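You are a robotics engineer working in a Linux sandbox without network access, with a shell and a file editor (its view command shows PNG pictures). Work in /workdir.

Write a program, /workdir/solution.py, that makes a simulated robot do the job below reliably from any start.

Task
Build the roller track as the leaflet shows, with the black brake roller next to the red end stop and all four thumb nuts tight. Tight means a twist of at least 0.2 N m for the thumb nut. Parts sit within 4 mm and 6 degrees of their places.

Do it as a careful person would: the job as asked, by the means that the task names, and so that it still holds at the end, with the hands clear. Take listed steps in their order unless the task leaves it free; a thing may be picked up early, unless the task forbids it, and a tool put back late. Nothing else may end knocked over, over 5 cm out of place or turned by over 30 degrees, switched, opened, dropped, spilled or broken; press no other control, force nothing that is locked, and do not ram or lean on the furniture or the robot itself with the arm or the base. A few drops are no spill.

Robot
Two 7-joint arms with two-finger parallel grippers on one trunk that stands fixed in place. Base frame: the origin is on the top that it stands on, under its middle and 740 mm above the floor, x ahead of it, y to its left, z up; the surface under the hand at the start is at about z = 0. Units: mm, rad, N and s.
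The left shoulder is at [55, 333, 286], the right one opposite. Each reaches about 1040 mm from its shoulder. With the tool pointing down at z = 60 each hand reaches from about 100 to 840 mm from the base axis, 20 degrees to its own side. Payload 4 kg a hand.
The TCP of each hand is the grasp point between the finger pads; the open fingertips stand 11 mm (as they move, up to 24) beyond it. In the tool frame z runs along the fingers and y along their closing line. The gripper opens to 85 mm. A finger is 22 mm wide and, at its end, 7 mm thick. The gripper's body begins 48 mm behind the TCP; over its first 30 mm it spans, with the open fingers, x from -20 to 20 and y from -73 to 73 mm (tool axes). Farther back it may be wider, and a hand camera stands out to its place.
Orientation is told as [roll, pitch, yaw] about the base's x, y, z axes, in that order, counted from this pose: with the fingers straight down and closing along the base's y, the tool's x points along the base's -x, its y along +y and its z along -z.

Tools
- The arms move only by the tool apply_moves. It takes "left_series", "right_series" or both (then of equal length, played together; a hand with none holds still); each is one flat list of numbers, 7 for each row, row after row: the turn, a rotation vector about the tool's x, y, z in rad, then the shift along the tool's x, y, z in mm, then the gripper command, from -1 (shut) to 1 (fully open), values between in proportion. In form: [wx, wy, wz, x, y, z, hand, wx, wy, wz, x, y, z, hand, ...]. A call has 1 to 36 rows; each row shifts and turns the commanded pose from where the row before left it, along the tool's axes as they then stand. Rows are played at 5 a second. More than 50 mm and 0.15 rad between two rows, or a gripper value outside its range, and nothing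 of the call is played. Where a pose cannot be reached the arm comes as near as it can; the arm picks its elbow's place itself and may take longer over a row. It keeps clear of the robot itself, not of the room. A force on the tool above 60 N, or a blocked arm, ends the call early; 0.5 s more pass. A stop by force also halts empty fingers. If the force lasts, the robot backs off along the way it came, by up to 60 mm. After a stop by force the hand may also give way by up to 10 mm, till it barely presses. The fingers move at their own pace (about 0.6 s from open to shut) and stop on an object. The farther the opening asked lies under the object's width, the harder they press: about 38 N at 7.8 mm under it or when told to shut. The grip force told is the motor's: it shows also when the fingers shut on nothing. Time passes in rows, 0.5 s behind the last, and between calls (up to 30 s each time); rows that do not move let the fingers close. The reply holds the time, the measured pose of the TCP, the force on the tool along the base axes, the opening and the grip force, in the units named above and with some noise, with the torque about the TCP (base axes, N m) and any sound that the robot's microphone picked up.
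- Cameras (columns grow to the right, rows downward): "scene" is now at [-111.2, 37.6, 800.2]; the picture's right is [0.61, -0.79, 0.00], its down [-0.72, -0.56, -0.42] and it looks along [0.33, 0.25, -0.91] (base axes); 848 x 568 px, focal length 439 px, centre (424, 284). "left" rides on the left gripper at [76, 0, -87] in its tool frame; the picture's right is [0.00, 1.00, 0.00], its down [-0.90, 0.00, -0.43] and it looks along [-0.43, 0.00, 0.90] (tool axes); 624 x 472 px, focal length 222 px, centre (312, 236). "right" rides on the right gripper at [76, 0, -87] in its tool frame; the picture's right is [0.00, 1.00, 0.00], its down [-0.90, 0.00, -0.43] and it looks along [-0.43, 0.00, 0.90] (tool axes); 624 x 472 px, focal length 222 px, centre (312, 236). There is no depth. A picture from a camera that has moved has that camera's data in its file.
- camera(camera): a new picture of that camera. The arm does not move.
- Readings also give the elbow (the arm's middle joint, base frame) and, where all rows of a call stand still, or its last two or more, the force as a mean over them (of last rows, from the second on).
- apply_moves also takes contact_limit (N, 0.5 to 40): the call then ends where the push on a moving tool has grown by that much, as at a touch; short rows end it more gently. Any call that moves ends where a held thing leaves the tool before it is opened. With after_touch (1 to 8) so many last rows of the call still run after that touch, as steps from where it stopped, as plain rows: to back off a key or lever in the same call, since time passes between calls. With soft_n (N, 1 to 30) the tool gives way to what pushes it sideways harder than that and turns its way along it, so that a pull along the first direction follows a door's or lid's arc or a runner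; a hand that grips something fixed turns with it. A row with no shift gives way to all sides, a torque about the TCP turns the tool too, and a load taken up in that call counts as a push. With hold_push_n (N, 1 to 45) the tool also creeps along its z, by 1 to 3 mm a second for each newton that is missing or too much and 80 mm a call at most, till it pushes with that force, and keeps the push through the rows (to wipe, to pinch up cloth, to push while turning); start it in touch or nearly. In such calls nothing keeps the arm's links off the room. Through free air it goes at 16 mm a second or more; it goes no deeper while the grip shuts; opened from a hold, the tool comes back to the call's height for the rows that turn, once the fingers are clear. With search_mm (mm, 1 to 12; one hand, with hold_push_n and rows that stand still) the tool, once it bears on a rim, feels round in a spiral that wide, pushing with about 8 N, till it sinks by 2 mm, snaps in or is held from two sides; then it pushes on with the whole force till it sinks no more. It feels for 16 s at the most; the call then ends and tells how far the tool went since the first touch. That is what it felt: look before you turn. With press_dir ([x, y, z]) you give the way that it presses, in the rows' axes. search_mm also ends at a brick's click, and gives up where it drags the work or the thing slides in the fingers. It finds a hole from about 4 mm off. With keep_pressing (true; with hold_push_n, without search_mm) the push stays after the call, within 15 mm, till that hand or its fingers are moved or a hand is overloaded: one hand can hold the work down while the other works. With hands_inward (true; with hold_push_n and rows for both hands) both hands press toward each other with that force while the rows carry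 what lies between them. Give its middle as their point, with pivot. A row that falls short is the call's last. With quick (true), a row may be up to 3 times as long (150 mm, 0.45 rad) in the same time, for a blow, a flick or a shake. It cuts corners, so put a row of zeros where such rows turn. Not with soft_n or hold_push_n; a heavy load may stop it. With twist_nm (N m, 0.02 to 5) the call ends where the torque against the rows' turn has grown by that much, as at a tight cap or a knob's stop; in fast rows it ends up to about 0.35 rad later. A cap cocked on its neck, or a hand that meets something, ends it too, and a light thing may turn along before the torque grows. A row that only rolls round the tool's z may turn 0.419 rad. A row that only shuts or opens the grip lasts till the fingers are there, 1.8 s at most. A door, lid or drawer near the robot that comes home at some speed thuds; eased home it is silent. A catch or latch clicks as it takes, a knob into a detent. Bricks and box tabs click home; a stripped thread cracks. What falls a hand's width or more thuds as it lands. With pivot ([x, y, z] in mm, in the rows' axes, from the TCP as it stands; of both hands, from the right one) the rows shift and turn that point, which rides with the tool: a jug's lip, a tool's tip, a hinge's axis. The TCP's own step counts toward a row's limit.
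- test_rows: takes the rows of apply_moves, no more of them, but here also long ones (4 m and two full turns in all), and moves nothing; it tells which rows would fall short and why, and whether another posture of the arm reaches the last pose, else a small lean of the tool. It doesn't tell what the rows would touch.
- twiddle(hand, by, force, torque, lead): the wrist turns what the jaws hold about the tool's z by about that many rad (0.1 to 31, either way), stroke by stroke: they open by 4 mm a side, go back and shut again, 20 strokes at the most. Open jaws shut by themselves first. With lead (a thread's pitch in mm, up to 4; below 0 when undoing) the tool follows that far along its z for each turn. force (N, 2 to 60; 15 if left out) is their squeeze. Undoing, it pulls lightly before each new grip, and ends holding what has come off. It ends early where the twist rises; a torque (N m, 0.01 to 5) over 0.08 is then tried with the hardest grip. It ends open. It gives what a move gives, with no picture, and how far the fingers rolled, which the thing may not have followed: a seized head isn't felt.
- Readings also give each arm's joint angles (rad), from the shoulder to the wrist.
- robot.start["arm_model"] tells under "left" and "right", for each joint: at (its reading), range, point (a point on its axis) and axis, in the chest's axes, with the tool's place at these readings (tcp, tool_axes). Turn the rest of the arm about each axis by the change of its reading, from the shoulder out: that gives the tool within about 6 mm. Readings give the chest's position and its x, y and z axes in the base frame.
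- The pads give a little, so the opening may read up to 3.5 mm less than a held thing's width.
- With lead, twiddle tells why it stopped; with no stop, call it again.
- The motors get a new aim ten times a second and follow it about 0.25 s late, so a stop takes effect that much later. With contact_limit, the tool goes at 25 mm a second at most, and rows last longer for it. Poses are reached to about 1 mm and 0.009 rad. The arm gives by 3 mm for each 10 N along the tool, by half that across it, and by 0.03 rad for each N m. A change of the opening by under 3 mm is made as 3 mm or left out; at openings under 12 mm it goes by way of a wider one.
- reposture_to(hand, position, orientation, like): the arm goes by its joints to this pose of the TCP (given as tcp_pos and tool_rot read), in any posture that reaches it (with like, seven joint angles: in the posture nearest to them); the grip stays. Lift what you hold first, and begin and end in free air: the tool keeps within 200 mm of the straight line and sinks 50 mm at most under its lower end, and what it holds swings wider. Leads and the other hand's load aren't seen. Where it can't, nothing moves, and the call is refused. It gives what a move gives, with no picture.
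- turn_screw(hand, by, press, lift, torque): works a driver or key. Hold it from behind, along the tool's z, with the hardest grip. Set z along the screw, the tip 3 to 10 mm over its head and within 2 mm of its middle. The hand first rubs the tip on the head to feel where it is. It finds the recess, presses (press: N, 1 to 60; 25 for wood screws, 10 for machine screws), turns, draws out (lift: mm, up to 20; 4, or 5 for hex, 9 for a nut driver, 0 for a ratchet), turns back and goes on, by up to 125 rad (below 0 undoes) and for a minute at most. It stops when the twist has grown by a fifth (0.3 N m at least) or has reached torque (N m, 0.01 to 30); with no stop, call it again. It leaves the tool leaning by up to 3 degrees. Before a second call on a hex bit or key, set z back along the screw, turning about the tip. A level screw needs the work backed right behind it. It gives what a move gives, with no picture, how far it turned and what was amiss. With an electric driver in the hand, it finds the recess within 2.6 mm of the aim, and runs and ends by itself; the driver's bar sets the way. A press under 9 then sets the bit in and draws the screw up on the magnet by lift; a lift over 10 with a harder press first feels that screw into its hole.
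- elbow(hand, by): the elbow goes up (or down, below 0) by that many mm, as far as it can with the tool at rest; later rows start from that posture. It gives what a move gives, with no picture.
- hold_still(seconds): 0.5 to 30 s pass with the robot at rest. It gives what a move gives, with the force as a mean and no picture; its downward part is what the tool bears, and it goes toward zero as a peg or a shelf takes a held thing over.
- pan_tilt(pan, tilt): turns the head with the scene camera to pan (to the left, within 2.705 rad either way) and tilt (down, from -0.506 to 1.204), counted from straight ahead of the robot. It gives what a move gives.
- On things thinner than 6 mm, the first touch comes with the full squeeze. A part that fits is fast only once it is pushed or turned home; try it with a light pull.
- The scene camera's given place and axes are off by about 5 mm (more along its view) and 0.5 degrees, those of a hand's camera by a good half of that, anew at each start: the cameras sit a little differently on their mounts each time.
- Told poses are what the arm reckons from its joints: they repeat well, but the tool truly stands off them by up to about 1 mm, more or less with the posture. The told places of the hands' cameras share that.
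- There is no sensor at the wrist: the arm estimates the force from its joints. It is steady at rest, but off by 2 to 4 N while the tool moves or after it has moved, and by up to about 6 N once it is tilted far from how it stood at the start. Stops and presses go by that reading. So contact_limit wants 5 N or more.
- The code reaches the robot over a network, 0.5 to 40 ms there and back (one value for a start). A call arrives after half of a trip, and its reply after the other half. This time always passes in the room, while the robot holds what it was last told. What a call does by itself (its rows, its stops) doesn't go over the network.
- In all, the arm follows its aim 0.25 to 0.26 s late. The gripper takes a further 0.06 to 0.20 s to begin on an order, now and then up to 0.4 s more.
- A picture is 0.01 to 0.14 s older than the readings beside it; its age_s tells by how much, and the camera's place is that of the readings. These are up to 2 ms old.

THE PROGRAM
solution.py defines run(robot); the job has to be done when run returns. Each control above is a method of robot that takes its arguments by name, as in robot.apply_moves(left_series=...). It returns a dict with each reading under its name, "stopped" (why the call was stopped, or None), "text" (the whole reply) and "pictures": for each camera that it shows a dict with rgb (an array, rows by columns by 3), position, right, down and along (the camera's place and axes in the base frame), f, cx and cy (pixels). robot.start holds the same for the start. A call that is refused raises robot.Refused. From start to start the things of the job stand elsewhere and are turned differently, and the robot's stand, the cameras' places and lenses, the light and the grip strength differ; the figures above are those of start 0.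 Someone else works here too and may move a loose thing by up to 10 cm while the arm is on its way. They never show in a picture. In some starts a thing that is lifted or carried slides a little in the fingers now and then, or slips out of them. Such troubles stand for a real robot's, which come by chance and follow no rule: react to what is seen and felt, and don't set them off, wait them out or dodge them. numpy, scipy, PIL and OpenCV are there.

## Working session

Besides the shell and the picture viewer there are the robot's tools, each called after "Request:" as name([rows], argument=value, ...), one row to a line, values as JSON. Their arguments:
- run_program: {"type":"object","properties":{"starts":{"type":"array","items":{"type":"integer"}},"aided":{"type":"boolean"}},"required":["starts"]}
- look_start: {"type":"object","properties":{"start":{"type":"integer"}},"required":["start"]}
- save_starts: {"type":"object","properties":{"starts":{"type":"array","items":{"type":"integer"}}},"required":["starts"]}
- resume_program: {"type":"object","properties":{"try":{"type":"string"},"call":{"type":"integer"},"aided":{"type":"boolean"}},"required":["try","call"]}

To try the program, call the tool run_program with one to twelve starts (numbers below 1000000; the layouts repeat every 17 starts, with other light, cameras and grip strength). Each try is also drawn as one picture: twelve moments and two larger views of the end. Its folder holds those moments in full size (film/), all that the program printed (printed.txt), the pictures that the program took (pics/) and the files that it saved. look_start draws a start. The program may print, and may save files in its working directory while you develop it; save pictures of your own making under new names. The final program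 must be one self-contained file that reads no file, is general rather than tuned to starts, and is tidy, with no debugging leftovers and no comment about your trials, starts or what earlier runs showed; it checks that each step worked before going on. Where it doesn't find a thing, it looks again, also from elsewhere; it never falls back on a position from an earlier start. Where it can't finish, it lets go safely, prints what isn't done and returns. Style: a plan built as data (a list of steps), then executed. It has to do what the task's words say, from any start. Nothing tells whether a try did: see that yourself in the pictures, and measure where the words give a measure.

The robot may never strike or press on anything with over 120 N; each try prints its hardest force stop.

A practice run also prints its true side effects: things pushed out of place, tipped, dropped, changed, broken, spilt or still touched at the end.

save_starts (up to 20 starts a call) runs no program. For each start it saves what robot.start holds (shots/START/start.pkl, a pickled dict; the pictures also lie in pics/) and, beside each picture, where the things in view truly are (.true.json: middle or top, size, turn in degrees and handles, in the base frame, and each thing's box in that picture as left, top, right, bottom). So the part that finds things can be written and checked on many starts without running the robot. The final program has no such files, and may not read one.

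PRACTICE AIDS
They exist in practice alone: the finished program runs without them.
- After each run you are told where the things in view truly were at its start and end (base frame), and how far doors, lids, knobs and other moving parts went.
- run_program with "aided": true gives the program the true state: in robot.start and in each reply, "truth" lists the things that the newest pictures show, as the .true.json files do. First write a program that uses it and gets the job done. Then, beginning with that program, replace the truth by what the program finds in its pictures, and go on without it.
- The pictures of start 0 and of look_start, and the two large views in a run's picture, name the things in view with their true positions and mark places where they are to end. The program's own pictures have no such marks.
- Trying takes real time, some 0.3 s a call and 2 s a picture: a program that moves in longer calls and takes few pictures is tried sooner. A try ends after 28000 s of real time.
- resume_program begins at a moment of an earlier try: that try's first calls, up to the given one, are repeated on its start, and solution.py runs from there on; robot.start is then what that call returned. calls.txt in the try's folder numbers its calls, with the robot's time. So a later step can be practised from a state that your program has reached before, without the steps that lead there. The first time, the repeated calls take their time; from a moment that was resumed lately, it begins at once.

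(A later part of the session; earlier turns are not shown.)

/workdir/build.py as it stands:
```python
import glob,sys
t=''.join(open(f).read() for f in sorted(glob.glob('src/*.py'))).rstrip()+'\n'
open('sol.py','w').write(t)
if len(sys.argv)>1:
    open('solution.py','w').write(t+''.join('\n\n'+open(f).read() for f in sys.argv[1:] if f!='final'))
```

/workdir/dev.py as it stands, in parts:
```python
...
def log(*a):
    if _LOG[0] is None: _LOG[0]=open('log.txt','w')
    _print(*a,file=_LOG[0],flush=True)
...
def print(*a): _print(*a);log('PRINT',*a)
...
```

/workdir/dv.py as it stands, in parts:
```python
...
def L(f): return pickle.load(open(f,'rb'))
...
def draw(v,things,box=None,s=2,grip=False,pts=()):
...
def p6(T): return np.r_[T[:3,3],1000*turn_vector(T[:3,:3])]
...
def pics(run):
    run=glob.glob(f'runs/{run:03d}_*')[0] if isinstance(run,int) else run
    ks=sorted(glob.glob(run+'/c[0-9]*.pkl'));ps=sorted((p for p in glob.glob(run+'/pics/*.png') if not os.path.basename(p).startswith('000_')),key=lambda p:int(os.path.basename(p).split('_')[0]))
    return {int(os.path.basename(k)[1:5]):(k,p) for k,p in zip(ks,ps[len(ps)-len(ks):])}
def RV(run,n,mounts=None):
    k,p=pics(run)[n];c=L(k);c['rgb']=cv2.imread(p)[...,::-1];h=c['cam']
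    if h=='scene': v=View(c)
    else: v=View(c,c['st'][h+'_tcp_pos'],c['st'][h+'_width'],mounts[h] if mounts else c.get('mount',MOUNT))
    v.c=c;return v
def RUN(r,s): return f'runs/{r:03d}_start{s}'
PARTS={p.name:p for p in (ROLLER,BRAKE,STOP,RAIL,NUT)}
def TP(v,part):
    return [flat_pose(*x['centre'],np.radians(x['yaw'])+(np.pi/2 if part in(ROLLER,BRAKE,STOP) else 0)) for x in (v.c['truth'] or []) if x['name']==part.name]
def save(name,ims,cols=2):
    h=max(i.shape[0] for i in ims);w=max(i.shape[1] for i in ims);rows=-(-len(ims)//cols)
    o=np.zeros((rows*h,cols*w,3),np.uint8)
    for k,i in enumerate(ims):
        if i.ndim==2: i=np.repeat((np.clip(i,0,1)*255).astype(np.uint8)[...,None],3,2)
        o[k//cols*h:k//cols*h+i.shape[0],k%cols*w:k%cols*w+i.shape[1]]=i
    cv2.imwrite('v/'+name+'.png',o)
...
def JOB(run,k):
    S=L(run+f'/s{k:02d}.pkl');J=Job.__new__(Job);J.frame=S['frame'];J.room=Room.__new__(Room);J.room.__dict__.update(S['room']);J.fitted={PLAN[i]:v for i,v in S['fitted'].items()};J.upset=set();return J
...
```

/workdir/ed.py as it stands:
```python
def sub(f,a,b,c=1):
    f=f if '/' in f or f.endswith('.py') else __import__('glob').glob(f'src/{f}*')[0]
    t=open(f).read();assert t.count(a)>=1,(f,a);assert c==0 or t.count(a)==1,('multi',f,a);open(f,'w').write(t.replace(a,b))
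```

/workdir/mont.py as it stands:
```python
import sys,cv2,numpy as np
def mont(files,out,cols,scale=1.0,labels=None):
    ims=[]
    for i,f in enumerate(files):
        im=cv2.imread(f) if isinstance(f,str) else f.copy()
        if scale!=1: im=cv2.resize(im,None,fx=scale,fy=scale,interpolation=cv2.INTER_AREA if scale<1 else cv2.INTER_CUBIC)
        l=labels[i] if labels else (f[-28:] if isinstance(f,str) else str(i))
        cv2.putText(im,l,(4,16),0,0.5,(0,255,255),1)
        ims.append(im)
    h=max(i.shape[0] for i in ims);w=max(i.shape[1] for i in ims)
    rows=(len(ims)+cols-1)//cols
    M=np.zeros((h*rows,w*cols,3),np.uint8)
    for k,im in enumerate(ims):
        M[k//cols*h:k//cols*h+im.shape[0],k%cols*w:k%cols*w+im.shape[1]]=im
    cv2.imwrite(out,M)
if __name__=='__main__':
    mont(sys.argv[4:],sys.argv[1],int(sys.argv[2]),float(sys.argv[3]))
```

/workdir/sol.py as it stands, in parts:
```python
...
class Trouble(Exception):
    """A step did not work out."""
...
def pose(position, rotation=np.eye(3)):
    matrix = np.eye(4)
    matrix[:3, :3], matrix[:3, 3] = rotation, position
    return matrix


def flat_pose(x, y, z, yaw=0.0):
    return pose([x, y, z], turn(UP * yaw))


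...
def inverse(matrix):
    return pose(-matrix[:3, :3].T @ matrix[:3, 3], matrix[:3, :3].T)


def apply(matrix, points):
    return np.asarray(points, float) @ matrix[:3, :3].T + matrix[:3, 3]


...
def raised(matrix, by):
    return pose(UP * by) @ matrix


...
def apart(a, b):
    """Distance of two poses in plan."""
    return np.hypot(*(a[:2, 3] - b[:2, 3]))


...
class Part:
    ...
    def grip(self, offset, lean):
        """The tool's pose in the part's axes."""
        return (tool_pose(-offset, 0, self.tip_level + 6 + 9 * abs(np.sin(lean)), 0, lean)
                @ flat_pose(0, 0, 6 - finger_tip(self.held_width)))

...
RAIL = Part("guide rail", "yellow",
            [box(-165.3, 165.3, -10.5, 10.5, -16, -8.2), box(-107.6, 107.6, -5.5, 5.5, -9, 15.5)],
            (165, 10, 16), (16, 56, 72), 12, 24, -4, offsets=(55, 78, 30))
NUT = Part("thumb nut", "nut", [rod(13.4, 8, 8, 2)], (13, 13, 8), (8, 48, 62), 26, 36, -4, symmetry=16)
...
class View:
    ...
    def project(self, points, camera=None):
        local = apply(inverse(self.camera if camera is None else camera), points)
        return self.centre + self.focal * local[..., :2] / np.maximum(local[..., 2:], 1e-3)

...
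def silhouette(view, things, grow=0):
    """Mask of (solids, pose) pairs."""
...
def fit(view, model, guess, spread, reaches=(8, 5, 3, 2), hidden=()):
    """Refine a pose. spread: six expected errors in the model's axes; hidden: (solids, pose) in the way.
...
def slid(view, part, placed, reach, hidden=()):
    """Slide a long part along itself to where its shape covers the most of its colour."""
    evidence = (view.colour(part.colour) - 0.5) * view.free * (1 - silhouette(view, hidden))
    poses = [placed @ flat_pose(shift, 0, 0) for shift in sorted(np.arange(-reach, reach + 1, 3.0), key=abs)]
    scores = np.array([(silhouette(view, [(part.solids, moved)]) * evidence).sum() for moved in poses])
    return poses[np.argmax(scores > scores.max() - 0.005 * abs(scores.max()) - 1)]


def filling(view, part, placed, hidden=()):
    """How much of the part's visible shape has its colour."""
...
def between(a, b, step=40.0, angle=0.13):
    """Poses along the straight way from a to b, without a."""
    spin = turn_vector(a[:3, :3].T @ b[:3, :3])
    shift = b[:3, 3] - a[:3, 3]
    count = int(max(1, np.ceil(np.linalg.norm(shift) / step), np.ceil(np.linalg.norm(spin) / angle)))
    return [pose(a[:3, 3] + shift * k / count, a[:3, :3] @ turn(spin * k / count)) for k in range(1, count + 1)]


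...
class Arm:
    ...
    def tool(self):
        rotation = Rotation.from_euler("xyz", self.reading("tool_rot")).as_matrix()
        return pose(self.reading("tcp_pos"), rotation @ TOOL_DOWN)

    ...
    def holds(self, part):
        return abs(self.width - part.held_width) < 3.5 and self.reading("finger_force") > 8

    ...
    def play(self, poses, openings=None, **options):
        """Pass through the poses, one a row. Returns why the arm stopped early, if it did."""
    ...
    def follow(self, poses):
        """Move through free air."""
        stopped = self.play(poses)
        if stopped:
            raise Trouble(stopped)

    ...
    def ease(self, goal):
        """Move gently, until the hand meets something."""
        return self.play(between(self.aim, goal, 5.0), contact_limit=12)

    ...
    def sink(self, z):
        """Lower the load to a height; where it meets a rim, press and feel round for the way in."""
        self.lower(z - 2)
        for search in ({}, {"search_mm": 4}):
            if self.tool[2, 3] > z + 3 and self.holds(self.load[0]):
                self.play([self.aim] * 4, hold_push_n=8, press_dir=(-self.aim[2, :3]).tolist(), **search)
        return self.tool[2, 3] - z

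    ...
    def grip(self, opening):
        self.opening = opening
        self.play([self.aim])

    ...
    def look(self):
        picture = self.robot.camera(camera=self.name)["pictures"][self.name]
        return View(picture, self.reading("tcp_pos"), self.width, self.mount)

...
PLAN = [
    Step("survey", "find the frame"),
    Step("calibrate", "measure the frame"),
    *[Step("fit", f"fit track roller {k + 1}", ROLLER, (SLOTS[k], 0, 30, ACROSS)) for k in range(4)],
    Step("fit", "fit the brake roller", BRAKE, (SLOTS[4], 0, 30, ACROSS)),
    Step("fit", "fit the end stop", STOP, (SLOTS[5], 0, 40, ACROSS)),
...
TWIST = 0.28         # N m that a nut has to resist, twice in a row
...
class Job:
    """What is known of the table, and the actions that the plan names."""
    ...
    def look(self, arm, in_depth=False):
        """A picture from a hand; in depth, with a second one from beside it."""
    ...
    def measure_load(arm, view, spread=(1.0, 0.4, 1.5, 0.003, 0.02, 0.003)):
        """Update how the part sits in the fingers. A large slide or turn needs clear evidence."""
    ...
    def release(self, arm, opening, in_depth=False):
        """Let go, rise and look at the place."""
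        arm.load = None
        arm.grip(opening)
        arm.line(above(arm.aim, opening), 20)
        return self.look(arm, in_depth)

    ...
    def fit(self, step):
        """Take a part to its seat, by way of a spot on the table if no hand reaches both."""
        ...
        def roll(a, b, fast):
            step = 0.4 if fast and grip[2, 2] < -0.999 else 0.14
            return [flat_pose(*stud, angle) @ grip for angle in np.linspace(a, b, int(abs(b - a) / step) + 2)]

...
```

View /workdir/v/a.png

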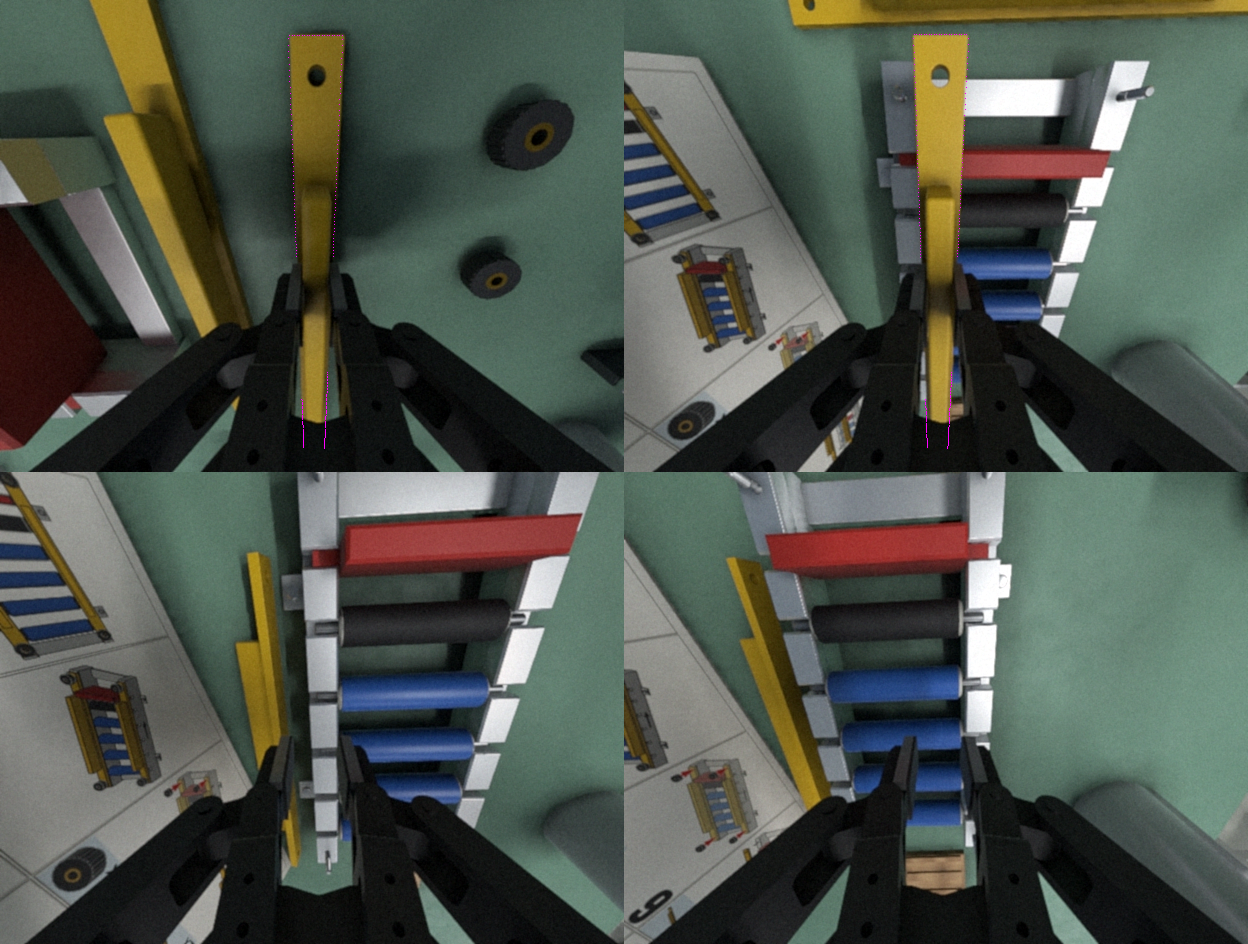

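```bash
cd /workdir && python3 - <<'EOF'
from ed import sub
sub('60','''            if part is RAIL and arm.sink(seat[2, 3] + 10) < 3:    # on its studs, it keeps outward, off the rollers' ends
                arm.ease(raised(pose(1.3 * outward) @ arm.aim, seat[2, 3] + 8 - arm.tool[2, 3]))
            short = arm.sink(seat[2, 3])
            if not arm.holds(part):
                break
            if short < (3.5 if part in (RAIL, NUT) else 7):
                return
''','''            arm.sink(seat[2, 3])
            if part is RAIL and arm.tool[2, 3] < seat[2, 3] + 8:
                arm.jiggle()
            if not arm.holds(part):
                break
            if arm.tool[2, 3] < seat[2, 3] + (3.5 if part in (RAIL, NUT) else 7) and apart(arm.tool, seat) < 4:
                return
''')
sub('50','''            if self.tool[2, 3] > z + 3 and self.holds(self.load[0]):
                self.play([self.aim] * 4, hold_push_n=8, press_dir=(-self.aim[2, :3]).tolist(), **search)
        return self.tool[2, 3] - z
''','''            if self.tool[2, 3] > z + 3 and self.holds(self.load[0]):
                self.press([self.aim] * 4, **search)

    def press(self, poses, **options):
        self.play(poses, hold_push_n=8, press_dir=(-self.aim[2, :3]).tolist(), **options)

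    def jiggle(self):
        """Press a long load down and sway it a little, so that neither end stays hung up."""
        sways = [(0, 0), (2, 0), (0, 0.012), (-2, 0), (0, -0.012), (0, 0)]
        self.press([self.aim @ flat_pose(0, shift, 0, yaw) for shift, yaw in sways for _ in range(2)])
''')
sub('60','''        back = roll(yaw, start, True)
        arm.aim = arm.tool
        back[:1] = between(arm.aim, back[0])
        stopped = arm.play(back + back[-1:], [NUT.opening] * len(back) + [0])
        if stopped or not arm.holds(NUT):
            raise Trouble(stopped or "the fingers did not get the nut")
        arm.opening = 0
        stopped = arm.play(roll(start, end, not feeling)[1:], **{"twist_nm": TWIST} if feeling else {})
        arm.grip(NUT.opening)
        if stopped and "torque grew" not in stopped:
''','''        back, forth = roll(yaw, start, True), roll(start, end, not feeling)
        arm.opening = NUT.opening
        arm.follow([arm.aim] + between(arm.aim, back[0]) + back[1:])
        arm.aim = arm.tool    # each letting go shifts the hand a little, so the grip starts from the measured pose
        onto = between(arm.aim, forth[0])
        stopped = arm.play(onto + onto[-1:], [NUT.opening] * len(onto) + [0])
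        if stopped or not arm.holds(NUT):
            raise Trouble(stopped or "the fingers did not get the nut")
        arm.opening = 0
        stopped = arm.play(forth[1:], **{"twist_nm": TWIST} if feeling else {})
        if stopped and "torque grew" not in stopped:
''')
EOF
cat > x8.py <<'EOF'
def experiment(job):
    arm=job.arms[0];arm.opening=0;arm.aim=arm.tool;arm.parked=False
    def tr(): arm.look();log('   >>',[(x['centre'],x['tilt']) for x in job.robot.truth if x['name']=='guide rail'])
    tr()
    arm.press([arm.aim]*4);tr()
    arm.jiggle();tr()
    job.release(arm,24);tr()
EOF
python3 res.py 29 26 9 x8.py; sed -n 160,168p runs/029_start26/calls.txt
```

```text
resume at call 149
160 210.2 s apply_moves
161 211.4 s apply_moves
162 212.7 s apply_moves
163 214.9 s apply_moves
164 215.8 s apply_moves
165 217.4 s apply_moves
166 218.5 s apply_moves
167 219.6 s apply_moves
168 219.7 s camera
```

Request:
resume_program(try="029_start26", call=165, aided=true)

```text
start 26: the program ran to its end; ended at 224 s after 10 calls; force stops 0; side effects: none; picture: runs/031_start26/film.png
truly, at the start (base frame, mm): track roller middle [176.0, 461.0, 22.0], turned 108.0 degrees; track roller middle [190.0, 420.0, 22.0], turned 108.0 degrees; track roller middle [216.0, 338.0, 22.0], turned 108.0 degrees; track roller middle [230.0, 297.0, 22.0], turned 108.0 degrees; brake roller middle [201.0, 384.0, 22.0], turned 108.0 degrees; end stop middle [416.0, -238.0, 26.0], turned -95.0 degrees; guide rail middle [101.0, -152.0, 16.0], turned 178.0 degrees; guide rail middle [340.0, -197.0, 16.0], turned 0.0 degrees; thumb nut middle [147.0, -256.0, 8.0], turned 91.0 degrees; thumb nut middle [288.0, -331.0, 8.0], turned 54.0 degrees; thumb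 nut middle [282.0, -253.0, 8.0], turned 60.0 degrees; thumb nut middle [500.0, -306.0, 8.0], turned -158.0 degrees; leaflet middle [547.0, 77.0, 133.0], turned -77.0 degrees; roller rest middle [202.0, 382.0, 6.0], turned -72.0 degrees; yellow route label middle [266.0, 756.0, 75.0], turned -90.0 degrees
truly, at the end (base frame, mm): track roller middle [305.0, 96.0, 30.0], turned 90.0 degrees; track roller middle [306.0, 46.0, 30.0], turned 90.0 degrees; track roller middle [305.0, 145.0, 30.0], turned 90.0 degrees; track roller middle [305.0, 196.0, 30.0], turned 90.0 degrees; brake roller middle [304.0, -5.0, 30.0], turned 90.0 degrees; end stop middle [306.0, -45.0, 40.0], turned -90.0 degrees; guide rail middle [237.0, 69.0, 56.0], turned 90.0 degrees; guide rail middle [373.0, 71.0, 56.0], turned -90.0 degrees; thumb nut middle [147.0, -256.0, 8.0], turned 91.0 degrees; thumb nut middle [288.0, -331.0, 8.0], turned 54.0 degrees; thumb nut middle [282.0, -253.0, 8.0], turned 60.0 degrees; thumb nut middle [500.0, -306.0, 8.0], turned -158.0 degrees; narrow label roll middle [405.0, -605.0, 37.0], turned 0.0 degrees; print head middle [305.0, -605.0, 19.0], turned -90.0 degrees; leaflet middle [547.0, 77.0, 133.0], turned -77.0 degrees; platen roller middle [229.0, -602.0, 17.0], turned 0.0 degrees
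```

```bash
cd /workdir && grep -v "pic " runs/031_start26/log.txt | cut -c1-220
```

```text
   >> [([236.0, 70.0, 60.0], 1), ([373.0, 71.0, 56.0], 0)]
   [3 apply l 4 t=218.8] {'hold_push_n': 8, 'press_dir': [0.011999712002073594, -0.0019998546684909246, 0.999926001008661]} [236.5  14.2  79.4] w 11.8 36.6 F [-0.1  0.2  5.7] Tz 0.07 q [ 0.8  0.5 -0.4  0.2] 
   >> [([236.0, 70.0, 60.0], 1), ([373.0, 71.0, 56.0], 0)]
   [5 apply l 12 t=221.8] {'hold_push_n': 8, 'press_dir': [0.011999712002073594, -8.673617379884035e-19, 0.9999280008639959]} [237.4  14.2  76.4] w 11.8 36.9 F [1.1 2.8 5.3] Tz 0.05 q [ 0.8  0.5 -0.4  0.2] 
   >> [([237.0, 69.0, 56.0], 0), ([373.0, 71.0, 56.0], 0)]
   [7 apply l 1 t=223.1]  [237.4  14.3  76.4] w 24.1 0.0 F [ 0.7 -0.1 -0.6] Tz 0.06 q [ 0.8  0.5 -0.4  0.2] 
   [8 apply l 2 t=224.0]  [236.   13.9 108.9] w 24.1 0.1 F [ 0.5  0.4 -0.1] Tz 0.05 q [ 0.7  0.5 -0.4  0.2] 
   >> [([237.0, 69.0, 56.0], 0), ([373.0, 71.0, 56.0], 0)]
END 10 224.0
```

```bash
cd /workdir && python3 - <<'EOF'
from ed import sub
sub('40','''def slid(view, part, placed, reach, hidden=()):
    """Slide a long part along itself to where its shape covers the most of its colour."""
    evidence = (view.colour(part.colour) - 0.5) * view.free * (1 - silhouette(view, hidden))
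    poses = [placed @ flat_pose(shift, 0, 0) for shift in sorted(np.arange(-reach, reach + 1, 3.0), key=abs)]
    scores = np.array([(silhouette(view, [(part.solids, moved)]) * evidence).sum() for moved in poses])
    return poses[np.argmax(scores > scores.max() - 0.005 * abs(scores.max()) - 1)]
''','''def slid(view, part, placed, reach):
    """Slide a long part along itself to where its shape covers the most of its colour, with the least beside it."""
    colour = view.colour(part.colour)
    inside, beside = (colour - 0.5) * view.free, -0.25 * colour * view.free

    def score(moved):
        shape = silhouette(view, [(part.solids, moved)])
        flanks = silhouette(view, [(part.solids, moved @ flat_pose(0, side * part.half[1], 0)) for side in (-2, 2)])
        return np.vdot(shape, inside) + np.vdot(np.maximum(flanks - shape, 0), beside)

    poses = [placed @ flat_pose(shift, 0, 0) for shift in sorted(np.arange(-reach, reach + 1, 3.0), key=abs)]
    scores = np.array([score(moved) for moved in poses])
    return poses[np.argmax(scores > scores.max() - 0.005 * abs(scores.max()) - 1)]
''')
EOF
grep -n "slid(" src/*.py; python3 build.py; cat > t6.py <<'EOF'
from dv import *
import sys
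class A: pass
n=0;worst=[]
for run in sorted(glob.glob('runs/01[35]*')+glob.glob('runs/029*')):
    P=pics(run)
    for k,(f,_) in P.items():
        c=L(f)
        if not c.get('load') or c['load'][0]=='thumb nut' or not c['truth']: continue
        part=PARTS[c['load'][0]];v=RV(run,k);a=A();a.load=part,c['load'][1]
        t=TP(v,part)
        if not t: continue
        e=v.tool@a.load[1];t=min(t,key=lambda t:np.linalg.norm((t-e)[:3,3]))
        if np.linalg.norm((t-e)[:3,3])>60: continue
        s=slid(v,part,e,45)
        try: Job.measure_load(a,v)
        except Trouble: print(run,k,'trouble');continue
        r=v.tool@a.load[1];n+=1
        al=lambda T:apply(inverse(t),T[:3,3])[0]
        if abs(al(r))>2.2 or abs(al(s))>7 or abs(al(e))>4: print(run[5:],k,part.name,'expected %.1f slid %.1f result %.1f'%(al(e),al(s),al(r)))
print(n)
EOF
time python3 t6.py
```

```text
src/40_fit.py:119:def slid(view, part, placed, reach):
src/60_job.py:265:                placed, share = fit(view, part.model, slid(view, part, placed, 75), [4, 2, depth, 0.001, rock, 0.01])
src/60_job.py:453:        guesses = [] if NUT in (part, part.upright) else [slid(view, part, expected, 45)]
013_start0 43 track roller expected 2.8 slid 5.8 result 2.7
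013_start0 58 track roller expected -1.6 slid 10.4 result -1.5
013_start0 84 track roller expected -0.4 slid 11.6 result -0.8
013_start1 43 track roller expected -0.3 slid 14.7 result 0.2
013_start15 82 track roller expected -3.7 slid 2.3 result -3.4
013_start15 103 track roller expected -3.5 slid 2.5 result -3.3
013_start15 121 track roller expected -3.1 slid 2.9 result -2.9
013_start15 139 track roller expected -3.3 slid 2.7 result -3.0
013_start2 28 track roller expected -0.8 slid 11.2 result -0.0
013_start2 43 track roller expected -0.4 slid 14.6 result -0.4
013_start2 58 track roller expected -1.3 slid 13.7 result -0.9
013_start2 74 track roller expected -0.1 slid 14.9 result 0.0
013_start2 97 brake roller expected 4.7 slid 1.7 result -0.6
013_start3 145 guide rail expected -2.4 slid -2.4 result -2.4
013_start3 169 guide rail expected 26.6 slid -0.4 result 0.2
013_start3 179 guide rail expected 26.4 slid -3.6 result -1.3
013_start3 186 guide rail expected 26.0 slid -4.0 result -1.3
013_start3 196 guide rail expected 26.0 slid -3.9 result -1.9
013_start4 80 track roller expected -0.8 slid 14.2 result -0.8
013_start5 43 track roller expected -1.1 slid 13.9 result -0.9
013_start5 69 track roller expected -1.6 slid 13.4 result -1.0
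013_start5 86 track roller expected -1.0 slid 14.0 result -0.7
013_start7 28 track roller expected -1.6 slid 10.4 result 0.3
013_start7 44 track roller expected -1.1 slid 13.9 result -0.8
013_start8 28 track roller expected -1.8 slid 10.2 result -0.8
013_start8 43 track roller expected -1.1 slid 13.9 result -0.9
013_start8 69 track roller expected -1.3 slid 13.7 result -0.9
013_start8 85 track roller expected -0.5 slid 11.5 result -0.5
013_start9 46 track roller expected 6.2 slid 30.2 result 6.0
013_start9 61 track roller expected -1.1 slid 25.9 result -0.9
013_start9 86 track roller expected 3.2 slid 27.2 result 2.6
013_start9 136 guide rail expected -41.2 slid -41.2 result -41.2
013_start9 146 guide rail expected -40.5 slid -40.5 result -40.5
013_start9 156 guide rail expected -40.9 slid -40.9 result -40.9
013_start9 163 guide rail expected -39.7 slid 2.3 result 1.7
015_start10 46 track roller expected 1.2 slid 7.2 result 0.9
015_start10 48 track roller expected 1.4 slid 7.4 result 1.0
015_start10 64 track roller expected 0.6 slid 24.6 result -0.0
015_start10 66 track roller expected -0.0 slid 24.0 result -0.2
015_start10 80 track roller expected 0.6 slid 12.6 result -0.0
015_start10 82 track roller expected 1.4 slid 13.4 result 0.8
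015_start10 100 brake roller expected 0.5 slid 15.5 result 0.1
015_start11 112 end stop expected -8.8 slid 0.2 result -0.7
015_start14 27 track roller expected 1.2 slid 7.2 result 0.4
015_start14 66 track roller expected 1.2 slid 7.2 result 0.4
015_start14 80 track roller expected 0.3 slid 24.3 result -0.2
015_start14 82 track roller expected 0.7 slid 27.7 result 0.4
015_start15 89 track roller expected -1.8 slid -10.8 result -1.0
015_start15 91 track roller expected 0.6 slid -11.4 result 0.9
015_start15 126 end stop expected -5.6 slid -2.6 result -0.9
015_start16 42 track roller expected 1.2 slid 7.2 result 0.5
015_start16 57 track roller expected 1.2 slid 7.2 result 0.4
015_start16 130 guide rail expected 0.5 slid 9.5 result 0.5
015_start19 26 track roller expected 2.0 slid 17.0 result 2.0
015_start19 28 track roller expected -1.0 slid 14.0 result -0.2
015_start19 46 track roller expected 2.4 slid 14.4 result 1.6
015_start19 48 track roller expected 2.2 slid 17.2 result 1.5
015_start19 72 track roller expected 2.9 slid 17.9 result 2.7
015_start19 74 track roller expected -0.4 slid 14.6 result 0.0
015_start19 126 end stop expected -4.4 slid -1.4 result -3.3
015_start20 27 track roller expected 1.3 slid 7.3 result 0.4
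015_start20 43 track roller expected 1.3 slid 7.3 result 0.2
015_start20 71 track roller expected 1.3 slid 7.3 result 0.5
015_start20 87 track roller expected 1.1 slid 7.1 result 0.4
015_start25 28 track roller expected 0.4 slid 15.4 result -0.7
015_start25 30 track roller expected 0.5 slid 12.5 result 0.2
015_start25 43 track roller expected 1.2 slid 13.2 result 1.2
015_start25 45 track roller expected 0.7 slid 15.7 result -0.2
015_start25 58 track roller expected 1.1 slid 16.1 result -0.0
015_start25 60 track roller expected 0.6 slid 15.6 result -0.0
015_start25 78 track roller expected 1.0 slid 13.0 result 0.9
015_start25 80 track roller expected 1.6 slid 16.6 result 0.7
015_start29 61 track roller expected 2.2 slid 8.2 result 1.0
015_start29 111 end stop expected 5.6 slid -0.4 result -0.4
015_start6 43 track roller expected 1.0 slid 7.0 result 0.3
015_start6 72 track roller expected 1.2 slid 7.2 result 0.2
015_start6 90 track roller expected 1.7 slid 7.7 result 1.1
029_start17 60 track roller expected 1.4 slid 13.4 result 0.9
029_start17 62 track roller expected 1.1 slid 13.1 result 0.1
029_start17 80 track roller expected 1.7 slid 10.7 result 0.3
029_start17 82 track roller expected 0.1 slid 12.1 result -0.0
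029_start17 101 brake roller expected -0.2 slid 11.8 result -0.5
029_start18 42 track roller expected 0.7 slid 15.7 result 0.3
029_start18 44 track roller expected 0.8 slid 15.8 result 0.1
029_start18 61 track roller expected 0.2 slid 15.2 result -0.5
029_start18 63 track roller expected 0.5 slid 15.5 result -0.3
029_start18 80 track roller expected 0.6 slid 12.6 result 0.6
029_start18 82 track roller expected 0.5 slid 15.5 result 0.0
029_start21 28 track roller expected 1.3 slid 7.3 result 0.5
029_start21 30 track roller expected 1.2 slid 7.2 result 1.1
029_start21 46 track roller expected 1.3 slid 7.3 result 0.4
029_start21 67 track roller expected 1.8 slid 7.8 result 0.7
029_start21 84 track roller expected 0.7 slid 12.7 result -0.2
029_start21 86 track roller expected 0.6 slid 12.6 result 0.1
029_start21 101 brake roller expected 0.5 slid -11.5 result 0.9
029_start22 44 track roller expected -0.1 slid 11.9 result -0.8
029_start22 46 track roller expected 0.9 slid 12.9 result 0.1
029_start22 63 track roller expected 1.0 slid 13.0 result 0.4
029_start22 65 track roller expected -1.2 slid 13.8 result -1.1
029_start22 79 track roller expected -0.1 slid 11.9 result -0.9
029_start22 81 track roller expected 0.2 slid 12.2 result -0.5
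029_start22 95 brake roller expected 7.4 slid 1.4 result -1.5
029_start24 28 track roller expected 1.0 slid 13.0 result 0.1
029_start24 30 track roller expected -0.3 slid 11.7 result -0.1
029_start24 44 track roller expected 1.1 slid 13.1 result 0.2
029_start24 46 track roller expected 0.8 slid 15.8 result 0.2
029_start24 162 guide rail expected 0.6 slid -44.4 result 4.8
runs/029_start24 164 trouble
029_start26 27 track roller expected 0.8 slid 15.8 result 0.2
029_start26 29 track roller expected 0.9 slid 12.9 result 0.5
029_start26 45 track roller expected 0.3 slid 24.3 result -0.3
029_start26 47 track roller expected 0.2 slid 27.2 result -0.3
029_start26 61 track roller expected 0.3 slid 27.3 result 0.2
029_start26 63 track roller expected 0.8 slid 24.8 result 0.4
029_start26 83 track roller expected 0.5 slid 21.5 result 1.0
029_start26 85 track roller expected 2.7 slid 26.7 result 2.0
029_start26 101 brake roller expected 7.2 slid 1.2 result -1.0
029_start26 103 brake roller expected -1.7 slid 1.3 result -2.3
029_start26 118 end stop expected -5.7 slid 0.3 result -3.7
029_start36 26 track roller expected 1.2 slid 16.2 result 1.0
029_start36 28 track roller expected -1.4 slid 13.6 result -0.5
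029_start36 42 track roller expected 0.6 slid 12.6 result 0.3
029_start36 44 track roller expected 1.3 slid 16.3 result 0.3
029_start36 63 track roller expected 0.8 slid 12.8 result -0.1
029_start36 65 track roller expected -0.8 slid 14.2 result -0.5
029_start36 81 track roller expected 0.8 slid 12.8 result 0.5
029_start36 83 track roller expected -0.7 slid 14.3 result -0.5
029_start37 26 track roller expected 1.1 slid 7.1 result -0.0
029_start37 41 track roller expected 1.2 slid 7.2 result 0.4
029_start37 56 track roller expected 1.1 slid 7.1 result -0.0
029_start37 58 track roller expected 1.1 slid 7.1 result 0.6
029_start47 58 track roller expected 1.3 slid 13.3 result -0.2
029_start47 60 track roller expected -0.0 slid 12.0 result -0.6
029_start47 76 track roller expected 1.7 slid 13.7 result 1.8
029_start47 78 track roller expected 1.3 slid 13.3 result 0.5
029_start47 96 brake roller expected 1.0 slid 13.0 result 0.6
029_start48 45 track roller expected 1.2 slid 7.2 result 0.4
029_start48 65 track roller expected 0.3 slid 24.3 result -1.4
029_start48 67 track roller expected -0.2 slid 26.8 result -0.6
029_start48 82 track roller expected 0.1 slid 24.1 result -0.6
029_start48 84 track roller expected 0.7 slid 27.7 result 0.2
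029_start48 122 end stop expected 5.6 slid -0.4 result 0.1
422
real	0m30.243s
user	0m29.863s
sys	0m0.420s
```

```bash
cd /workdir && for s in 21 22 24 36; do sed -n '/== 18/,$p' runs/029_start$s/log.txt | grep "NONE\|pic\|PRINT\|apply" | cut -c1-130; done
```

```text
   [410 apply r 11 t=809.7]  [305.1 349.4 190.5] w 85.1 0.1 F [ 1.9  0.2 -0.6] Tz -0.03 q [ 1.   1.  -0.3 -2.2] 
   [411 pic right]
   seated fit thumb nut 1 NONE err [0.3 0.1 6. ]
   seated fit thumb nut 2 NONE err [0.3 0.1 6. ]
   [412 apply r 3 t=811.6]  [234.2 369.8 189.4] w 85.1 0.1 F [ 1.3  0.2 -1.3] Tz -0.05 q [ 1.1  1.  -0.3 -2.3] 
   [413 pic right]
   seated fit thumb nut 1 NONE err [0.3 0.1 6. ]
   [414 apply r 5 t=813.7]  [305.  259.1 189.6] w 85.1 0.2 F [-0.2  1.1  0.3] Tz -0.06 q [ 0.9  0.7 -0.3 -2.2] 
   [415 pic right]
   seated fit thumb nut 1 NONE err [0.3 0.1 6. ]
PRINT check the track: not confirmed: fit thumb nut 1
   [416 apply r 1 t=815.0]  [304.7 259.5 189.4] w 85.1 0.0 F [-0.2  1.1  0.3] Tz -0.06 q [ 0.9  0.7 -0.3 -2.2] 
   [417 apply r 2 t=816.0]  [304.7 258.9 224.5] w 85.1 0.0 F [ 1.1 -0.2 -0.3] Tz -0.08 q [ 0.9  0.7 -0.3 -2.2] 
   [418 pic right]
   [419 apply r 28 t=822.8]  [ 293.7 -692.1  310.3] w 85.1 0.0 F [ 0.2  0.7 -0.2] Tz -0.2 q [-0.7  0.3  0.5 -1.8] 
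PRINT Not done: check the track
   [490 apply r 15 t=1038.0]  [255.  351.4 190.2] w 85.2 0.0 F [-0.9 -0.2 -0.9] Tz 0.24 q [ 1.   1.  -0.5 -2.3] 
   [491 pic right]
   seated fit thumb nut 1 NONE err [0.  0.9 6. ]
   seated fit thumb nut 2 NONE err [0.  0.7 6. ]
   seated fit thumb nut 4 NONE err [-0.3  0.7  6. ]
   [492 apply r 2 t=1039.9]  [255.3 370.7 190.2] w 85.2 0.1 F [-0.7 -0.2 -0.7] Tz 0.03 q [ 1.   1.  -0.5 -2.3] 
   [493 pic right]
   seated fit thumb nut 1 NONE err [0.  0.9 6. ]
   seated fit thumb nut 2 NONE err [0.  0.7 6. ]
   seated fit thumb nut 4 NONE err [-0.3  0.7  6. ]
   [494 apply r 4 t=1042.0]  [255.  260.7 189.7] w 85.2 0.0 F [-0.4  1.1 -0.2] Tz 0.33 q [ 0.8  0.8 -0.5 -2.3] 
   [495 pic right]
   seated fit thumb nut 1 NONE err [0.  0.9 6. ]
   seated fit thumb nut 2 NONE err [0.  0.7 6. ]
PRINT check the track: not confirmed: fit thumb nut 1, fit thumb nut 2
   [496 apply r 1 t=1043.2]  [255.  260.7 189.6] w 85.2 0.1 F [-0.4  1.1 -0.3] Tz 0.33 q [ 0.8  0.8 -0.5 -2.3] 
   [497 apply r 2 t=1044.7]  [255.1 260.9 225.2] w 85.2 0.0 F [ 0.5  0.  -1.1] Tz 0.0 q [ 0.8  0.7 -0.5 -2.3] 
   [498 pic right]
   [499 apply r 27 t=1051.2]  [ 291.4 -691.6  310. ] w 85.2 0.0 F [0.3 1.  0.4] Tz 0.21 q [-0.8  0.3  0.3 -1.8] 
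PRINT Not done: check the track
   [510 apply l 6 t=984.0]  [375.3 171.1 189.8] w 85.1 0.1 F [ 1.7 -2.8 -2.1] Tz -0.2 q [1.2 0.3 0.9 1.8] 
   [511 pic left]
   seated fit thumb nut 2 NONE err [0.2 0.8 6. ]
   seated fit thumb nut 3 NONE err [0.2 0.8 6. ]
   [512 apply l 4 t=986.2]  [305.3 190.2 189.9] w 85.1 0.1 F [ 0.4 -4.2 -0.6] Tz -0.07 q [1.7 0.3 1.1 1.3] 
   [513 pic left]
   seated fit thumb nut 2 NONE err [0.2 0.8 6. ]
   seated fit thumb nut 3 NONE err [0.2 0.8 6. ]
   [514 apply l 5 t=988.6]  [305.3  80.7 190.4] w 85.1 0.0 F [ 0.7 -1.6 -2.1] Tz 0.0 q [1.5 0.3 0.9 1.7] 
   [515 pic left]
   seated fit thumb nut 2 NONE err [0.2 0.8 6. ]
PRINT check the track: not confirmed: fit thumb nut 2
   [516 apply l 1 t=989.7]  [305.2  81.  190.4] w 85.1 0.2 F [ 0.9 -1.8 -2.3] Tz 0.0 q [1.5 0.3 0.9 1.7] 
   [517 apply l 2 t=990.8]  [305.1  80.6 224.9] w 85.1 0.2 F [ 0.6 -2.2 -3. ] Tz -0.06 q [1.5 0.2 0.9 1.7] 
   [518 pic left]
   [519 apply l 21 t=995.9]  [133.6 754.  308.8] w 85.1 0.0 F [ 0.6 -1.8 -2.9] Tz -0.07 q [-0.6  0.5  1.2  2.4] 
PRINT Not done: check the track
   [550 apply r 18 t=1136.6]  [304.8 201.3 190.6] w 85.2 0.2 F [-2.1 -1.  -2.3] Tz -0.01 q [ 0.7  0.7 -0.5 -2.3] 
   [551 pic right]
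   seated fit track roller 1 NONE err [-0.7  1.1 -0. ] -0.1
   seated fit thumb nut 1 NONE err [0.4 1.1 6. ]
   seated fit thumb nut 2 NONE err [0.4 1.  6. ]
   [552 apply r 4 t=1138.8]  [304.9 291.3 189.4] w 85.2 0.1 F [-3.  -2.3 -2.4] Tz -0.09 q [ 0.9  0.8 -0.5 -2.3] 
   [553 pic right]
   seated fit thumb nut 1 NONE err [0.4 1.1 6. ]
   [554 apply r 4 t=1140.6]  [305.6 180.7 190.7] w 85.2 0.1 F [-2.5 -1.6 -2. ] Tz 0.04 q [ 1.   0.7 -0.3 -2.5] 
   [555 pic right]
   seated fit thumb nut 1 NONE err [0.4 1.1 6. ]
PRINT check the track: not confirmed: fit thumb nut 1
   [556 apply r 1 t=1141.7]  [305.6 181.1 190.5] w 85.2 0.1 F [-2.5 -1.6 -1.9] Tz 0.05 q [ 1.   0.7 -0.3 -2.5] 
   [557 apply r 2 t=1142.8]  [305.1 180.7 225.1] w 85.2 0.0 F [-1.8  0.3 -0.5] Tz 0.22 q [ 1.   0.7 -0.3 -2.5] 
   [558 pic right]
   [559 apply r 28 t=1149.3]  [ 292.5 -691.4  308.9] w 85.2 0.0 F [-0.1 -1.7 -1. ] Tz 0.08 q [-0.8  0.3  0.3 -1.8] 
PRINT Not done: check the track
```

```bash
cd /workdir && cat > t6.py <<'EOF'
from dv import *
import sys,collections
def slid2(view, part, placed, reach,w,both):
    colour = view.colour(part.colour)
    inside, beside = (colour - 0.5) * view.free, colour * view.free
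    def score(moved):
        shape = silhouette(view, [(part.solids, moved)])
        flanks = silhouette(view, [(part.solids, moved @ flat_pose(0, side * part.half[1], 0)) for side in (-both, both)])
        return np.vdot(shape, inside) -w* np.vdot(np.maximum(flanks - shape, 0), beside)
    poses = [placed @ flat_pose(shift, 0, 0) for shift in sorted(np.arange(-reach, reach + 1, 3.0), key=abs)]
    scores = np.array([score(moved) for moved in poses])
    return poses[np.argmax(scores > scores.max() - 0.005 * abs(scores.max()) - 1)]
R=collections.defaultdict(list)
for run in sorted(glob.glob('runs/015*')+glob.glob('runs/029*')):
    P=pics(run)
    for k,(f,_) in P.items():
        c=L(f)
        if not c.get('load') or c['load'][0]=='thumb nut' or not c['truth']: continue
        if run.endswith('029_start24') and k in(162,164): continue
        part=PARTS[c['load'][0]];v=RV(run,k)
        t=TP(v,part)
        if not t: continue
        e=v.tool@c['load'][1];t=min(t,key=lambda t:np.linalg.norm((t-e)[:3,3]))
        if np.linalg.norm((t-e)[:3,3])>60: continue
        for w,b in ((0,2),(.25,2),(.5,1),(1,.5)):
            R[part.name,w,b].append(abs(apply(inverse(t),slid2(v,part,e,45,w,b)[:3,3])[0]))
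for k,v in sorted(R.items()): print(k,len(v),np.percentile(v,[50,80,95,100]))
EOF
python3 t6.py
cat > t7.py <<'EOF'
from dv import *
ims=[]
for s,k in ((21,415),(21,411),(22,495),(24,515)):
    run=RUN(29,s);v=RV(run,k);J=JOB(run,18);print(s,k)
    for step in PLAN[10:18:2]:
        seat=J.frame@flat_pose(*step.seat)
        for z in (0,-6):
            p,sh=fit(v,NUT.model,raised(seat,z),[1,.7,2,.001,.004,.003],(4,3,2))
            print('   z',z,'%.2f'%sh,p6(inverse(seat)@p)[:3],'fill %.2f'%filling(v,NUT,p),end='')
        print(' px',v.project(seat[:3,3]).round())
    ims.append(draw(v,[(NUT.solids,J.frame@flat_pose(*st.seat[:2],56)) for st in PLAN[10:18:2]],s=1))
save('a',ims)
EOF
python3 t7.py
```

```text
('brake roller', 0, 2) 40 [ 1.24  3.98 12.02 16.02]
('brake roller', 0.25, 2) 40 [ 1.25  3.98 11.89 15.49]
('brake roller', 0.5, 1) 40 [ 1.16  2.85  4.56 13.02]
('brake roller', 1, 0.5) 40 [1.16 2.57 3.99 4.2 ]
('end stop', 0, 2) 40 [0.62 1.1  2.06 2.82]
('end stop', 0.25, 2) 40 [0.62 1.1  2.06 2.82]
('end stop', 0.5, 1) 40 [0.57 1.01 1.47 2.57]
('end stop', 1, 0.5) 40 [0.57 1.01 1.47 2.57]
('guide rail', 0, 2) 81 [ 0.51  0.9   1.58 41.84]
('guide rail', 0.25, 2) 81 [0.47 0.89 1.51 9.47]
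('guide rail', 0.5, 1) 81 [0.47 0.89 1.51 9.47]
('guide rail', 1, 0.5) 81 [0.47 0.89 1.51 6.47]
('track roller', 0, 2) 160 [ 7.16 13.09 24.14 24.82]
('track roller', 0.25, 2) 160 [ 7.2  14.42 24.36 27.72]
('track roller', 0.5, 1) 160 [ 6.73 12.9  23.99 27.82]
('track roller', 1, 0.5) 160 [ 4.64 11.42 20.83 24.72]
21 415
   z 0 0.11 [ 0.13  0.02 -1.29] fill 0.24   z -6 0.37 [ 0.03 -0.02 -6.19] fill 0.49 px [281. 318.]
   z 0 0.00 [0. 0. 0.] fill 0.00   z -6 0.00 [ 0.  0. -6.] fill 0.00 px [207. 304.]
   z 0 0.74 [ 0.92  0.5  -4.84] fill 0.87   z -6 0.73 [ 0.37 -0.09 -6.25] fill 0.87 px [371. 199.]
   z 0 0.71 [ 1.52 -0.08 -3.73] fill 0.94   z -6 0.70 [ 0.24  0.23 -6.25] fill 0.94 px [236. 148.]
21 411
   z 0 0.20 [ 0.34  0.02 -2.55] fill 0.47   z -6 0.40 [-0.03  0.   -5.77] fill 0.64 px [291. 296.]
   z 0 0.12 [ 0.06  0.03 -0.4 ] fill 0.75   z -6 0.39 [-0.04  0.05 -5.66] fill 0.82 px [204. 275.]
   z 0 0.82 [ 0.28  0.77 -4.  ] fill 0.91   z -6 0.80 [ 0.22 -0.03 -5.38] fill 0.91 px [438. 116.]
   z 0 0.65 [ 0.46 -0.48 -0.43] fill 0.94   z -6 0.60 [ 0.12 -0.01 -6.18] fill 0.95 px [271.   6.]
22 495
   z 0 0.11 [ 0.02  0.02 -0.26] fill 0.36   z -6 0.37 [-0.03  0.03 -5.91] fill 0.57 px [268. 316.]
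   z 0 0.00 [0. 0. 0.] fill 0.10   z -6 0.00 [ 0.  0. -6.] fill 0.26 px [192. 300.]
   z 0 0.74 [ 1.36  0.43 -5.49] fill 0.88   z -6 0.73 [ 0.8  -0.17 -6.9 ] fill 0.89 px [368. 202.]
   z 0 0.69 [ 1.86  0.13 -4.73] fill 0.94   z -6 0.71 [ 0.6   0.39 -7.32] fill 0.95 px [234. 140.]
24 515
   z 0 0.00 [0. 0. 0.] fill 0.00   z -6 0.00 [ 0.  0. -6.] fill 0.00 px [465. 327.]
   z 0 0.21 [ 0.07  0.05 -0.11] fill 0.33   z -6 0.46 [-0.05  0.02 -5.5 ] fill 0.61 px [373. 367.]
   z 0 0.67 [ 0.48  0.62 -0.32] fill 0.87   z -6 0.65 [ 0.45  0.12 -5.69] fill 0.90 px [336. 110.]
   z 0 0.76 [ 0.32 -0.8  -4.11] fill 0.80   z -6 0.72 [ 0.33  0.01 -6.03] fill 0.82 px [220. 204.]
```

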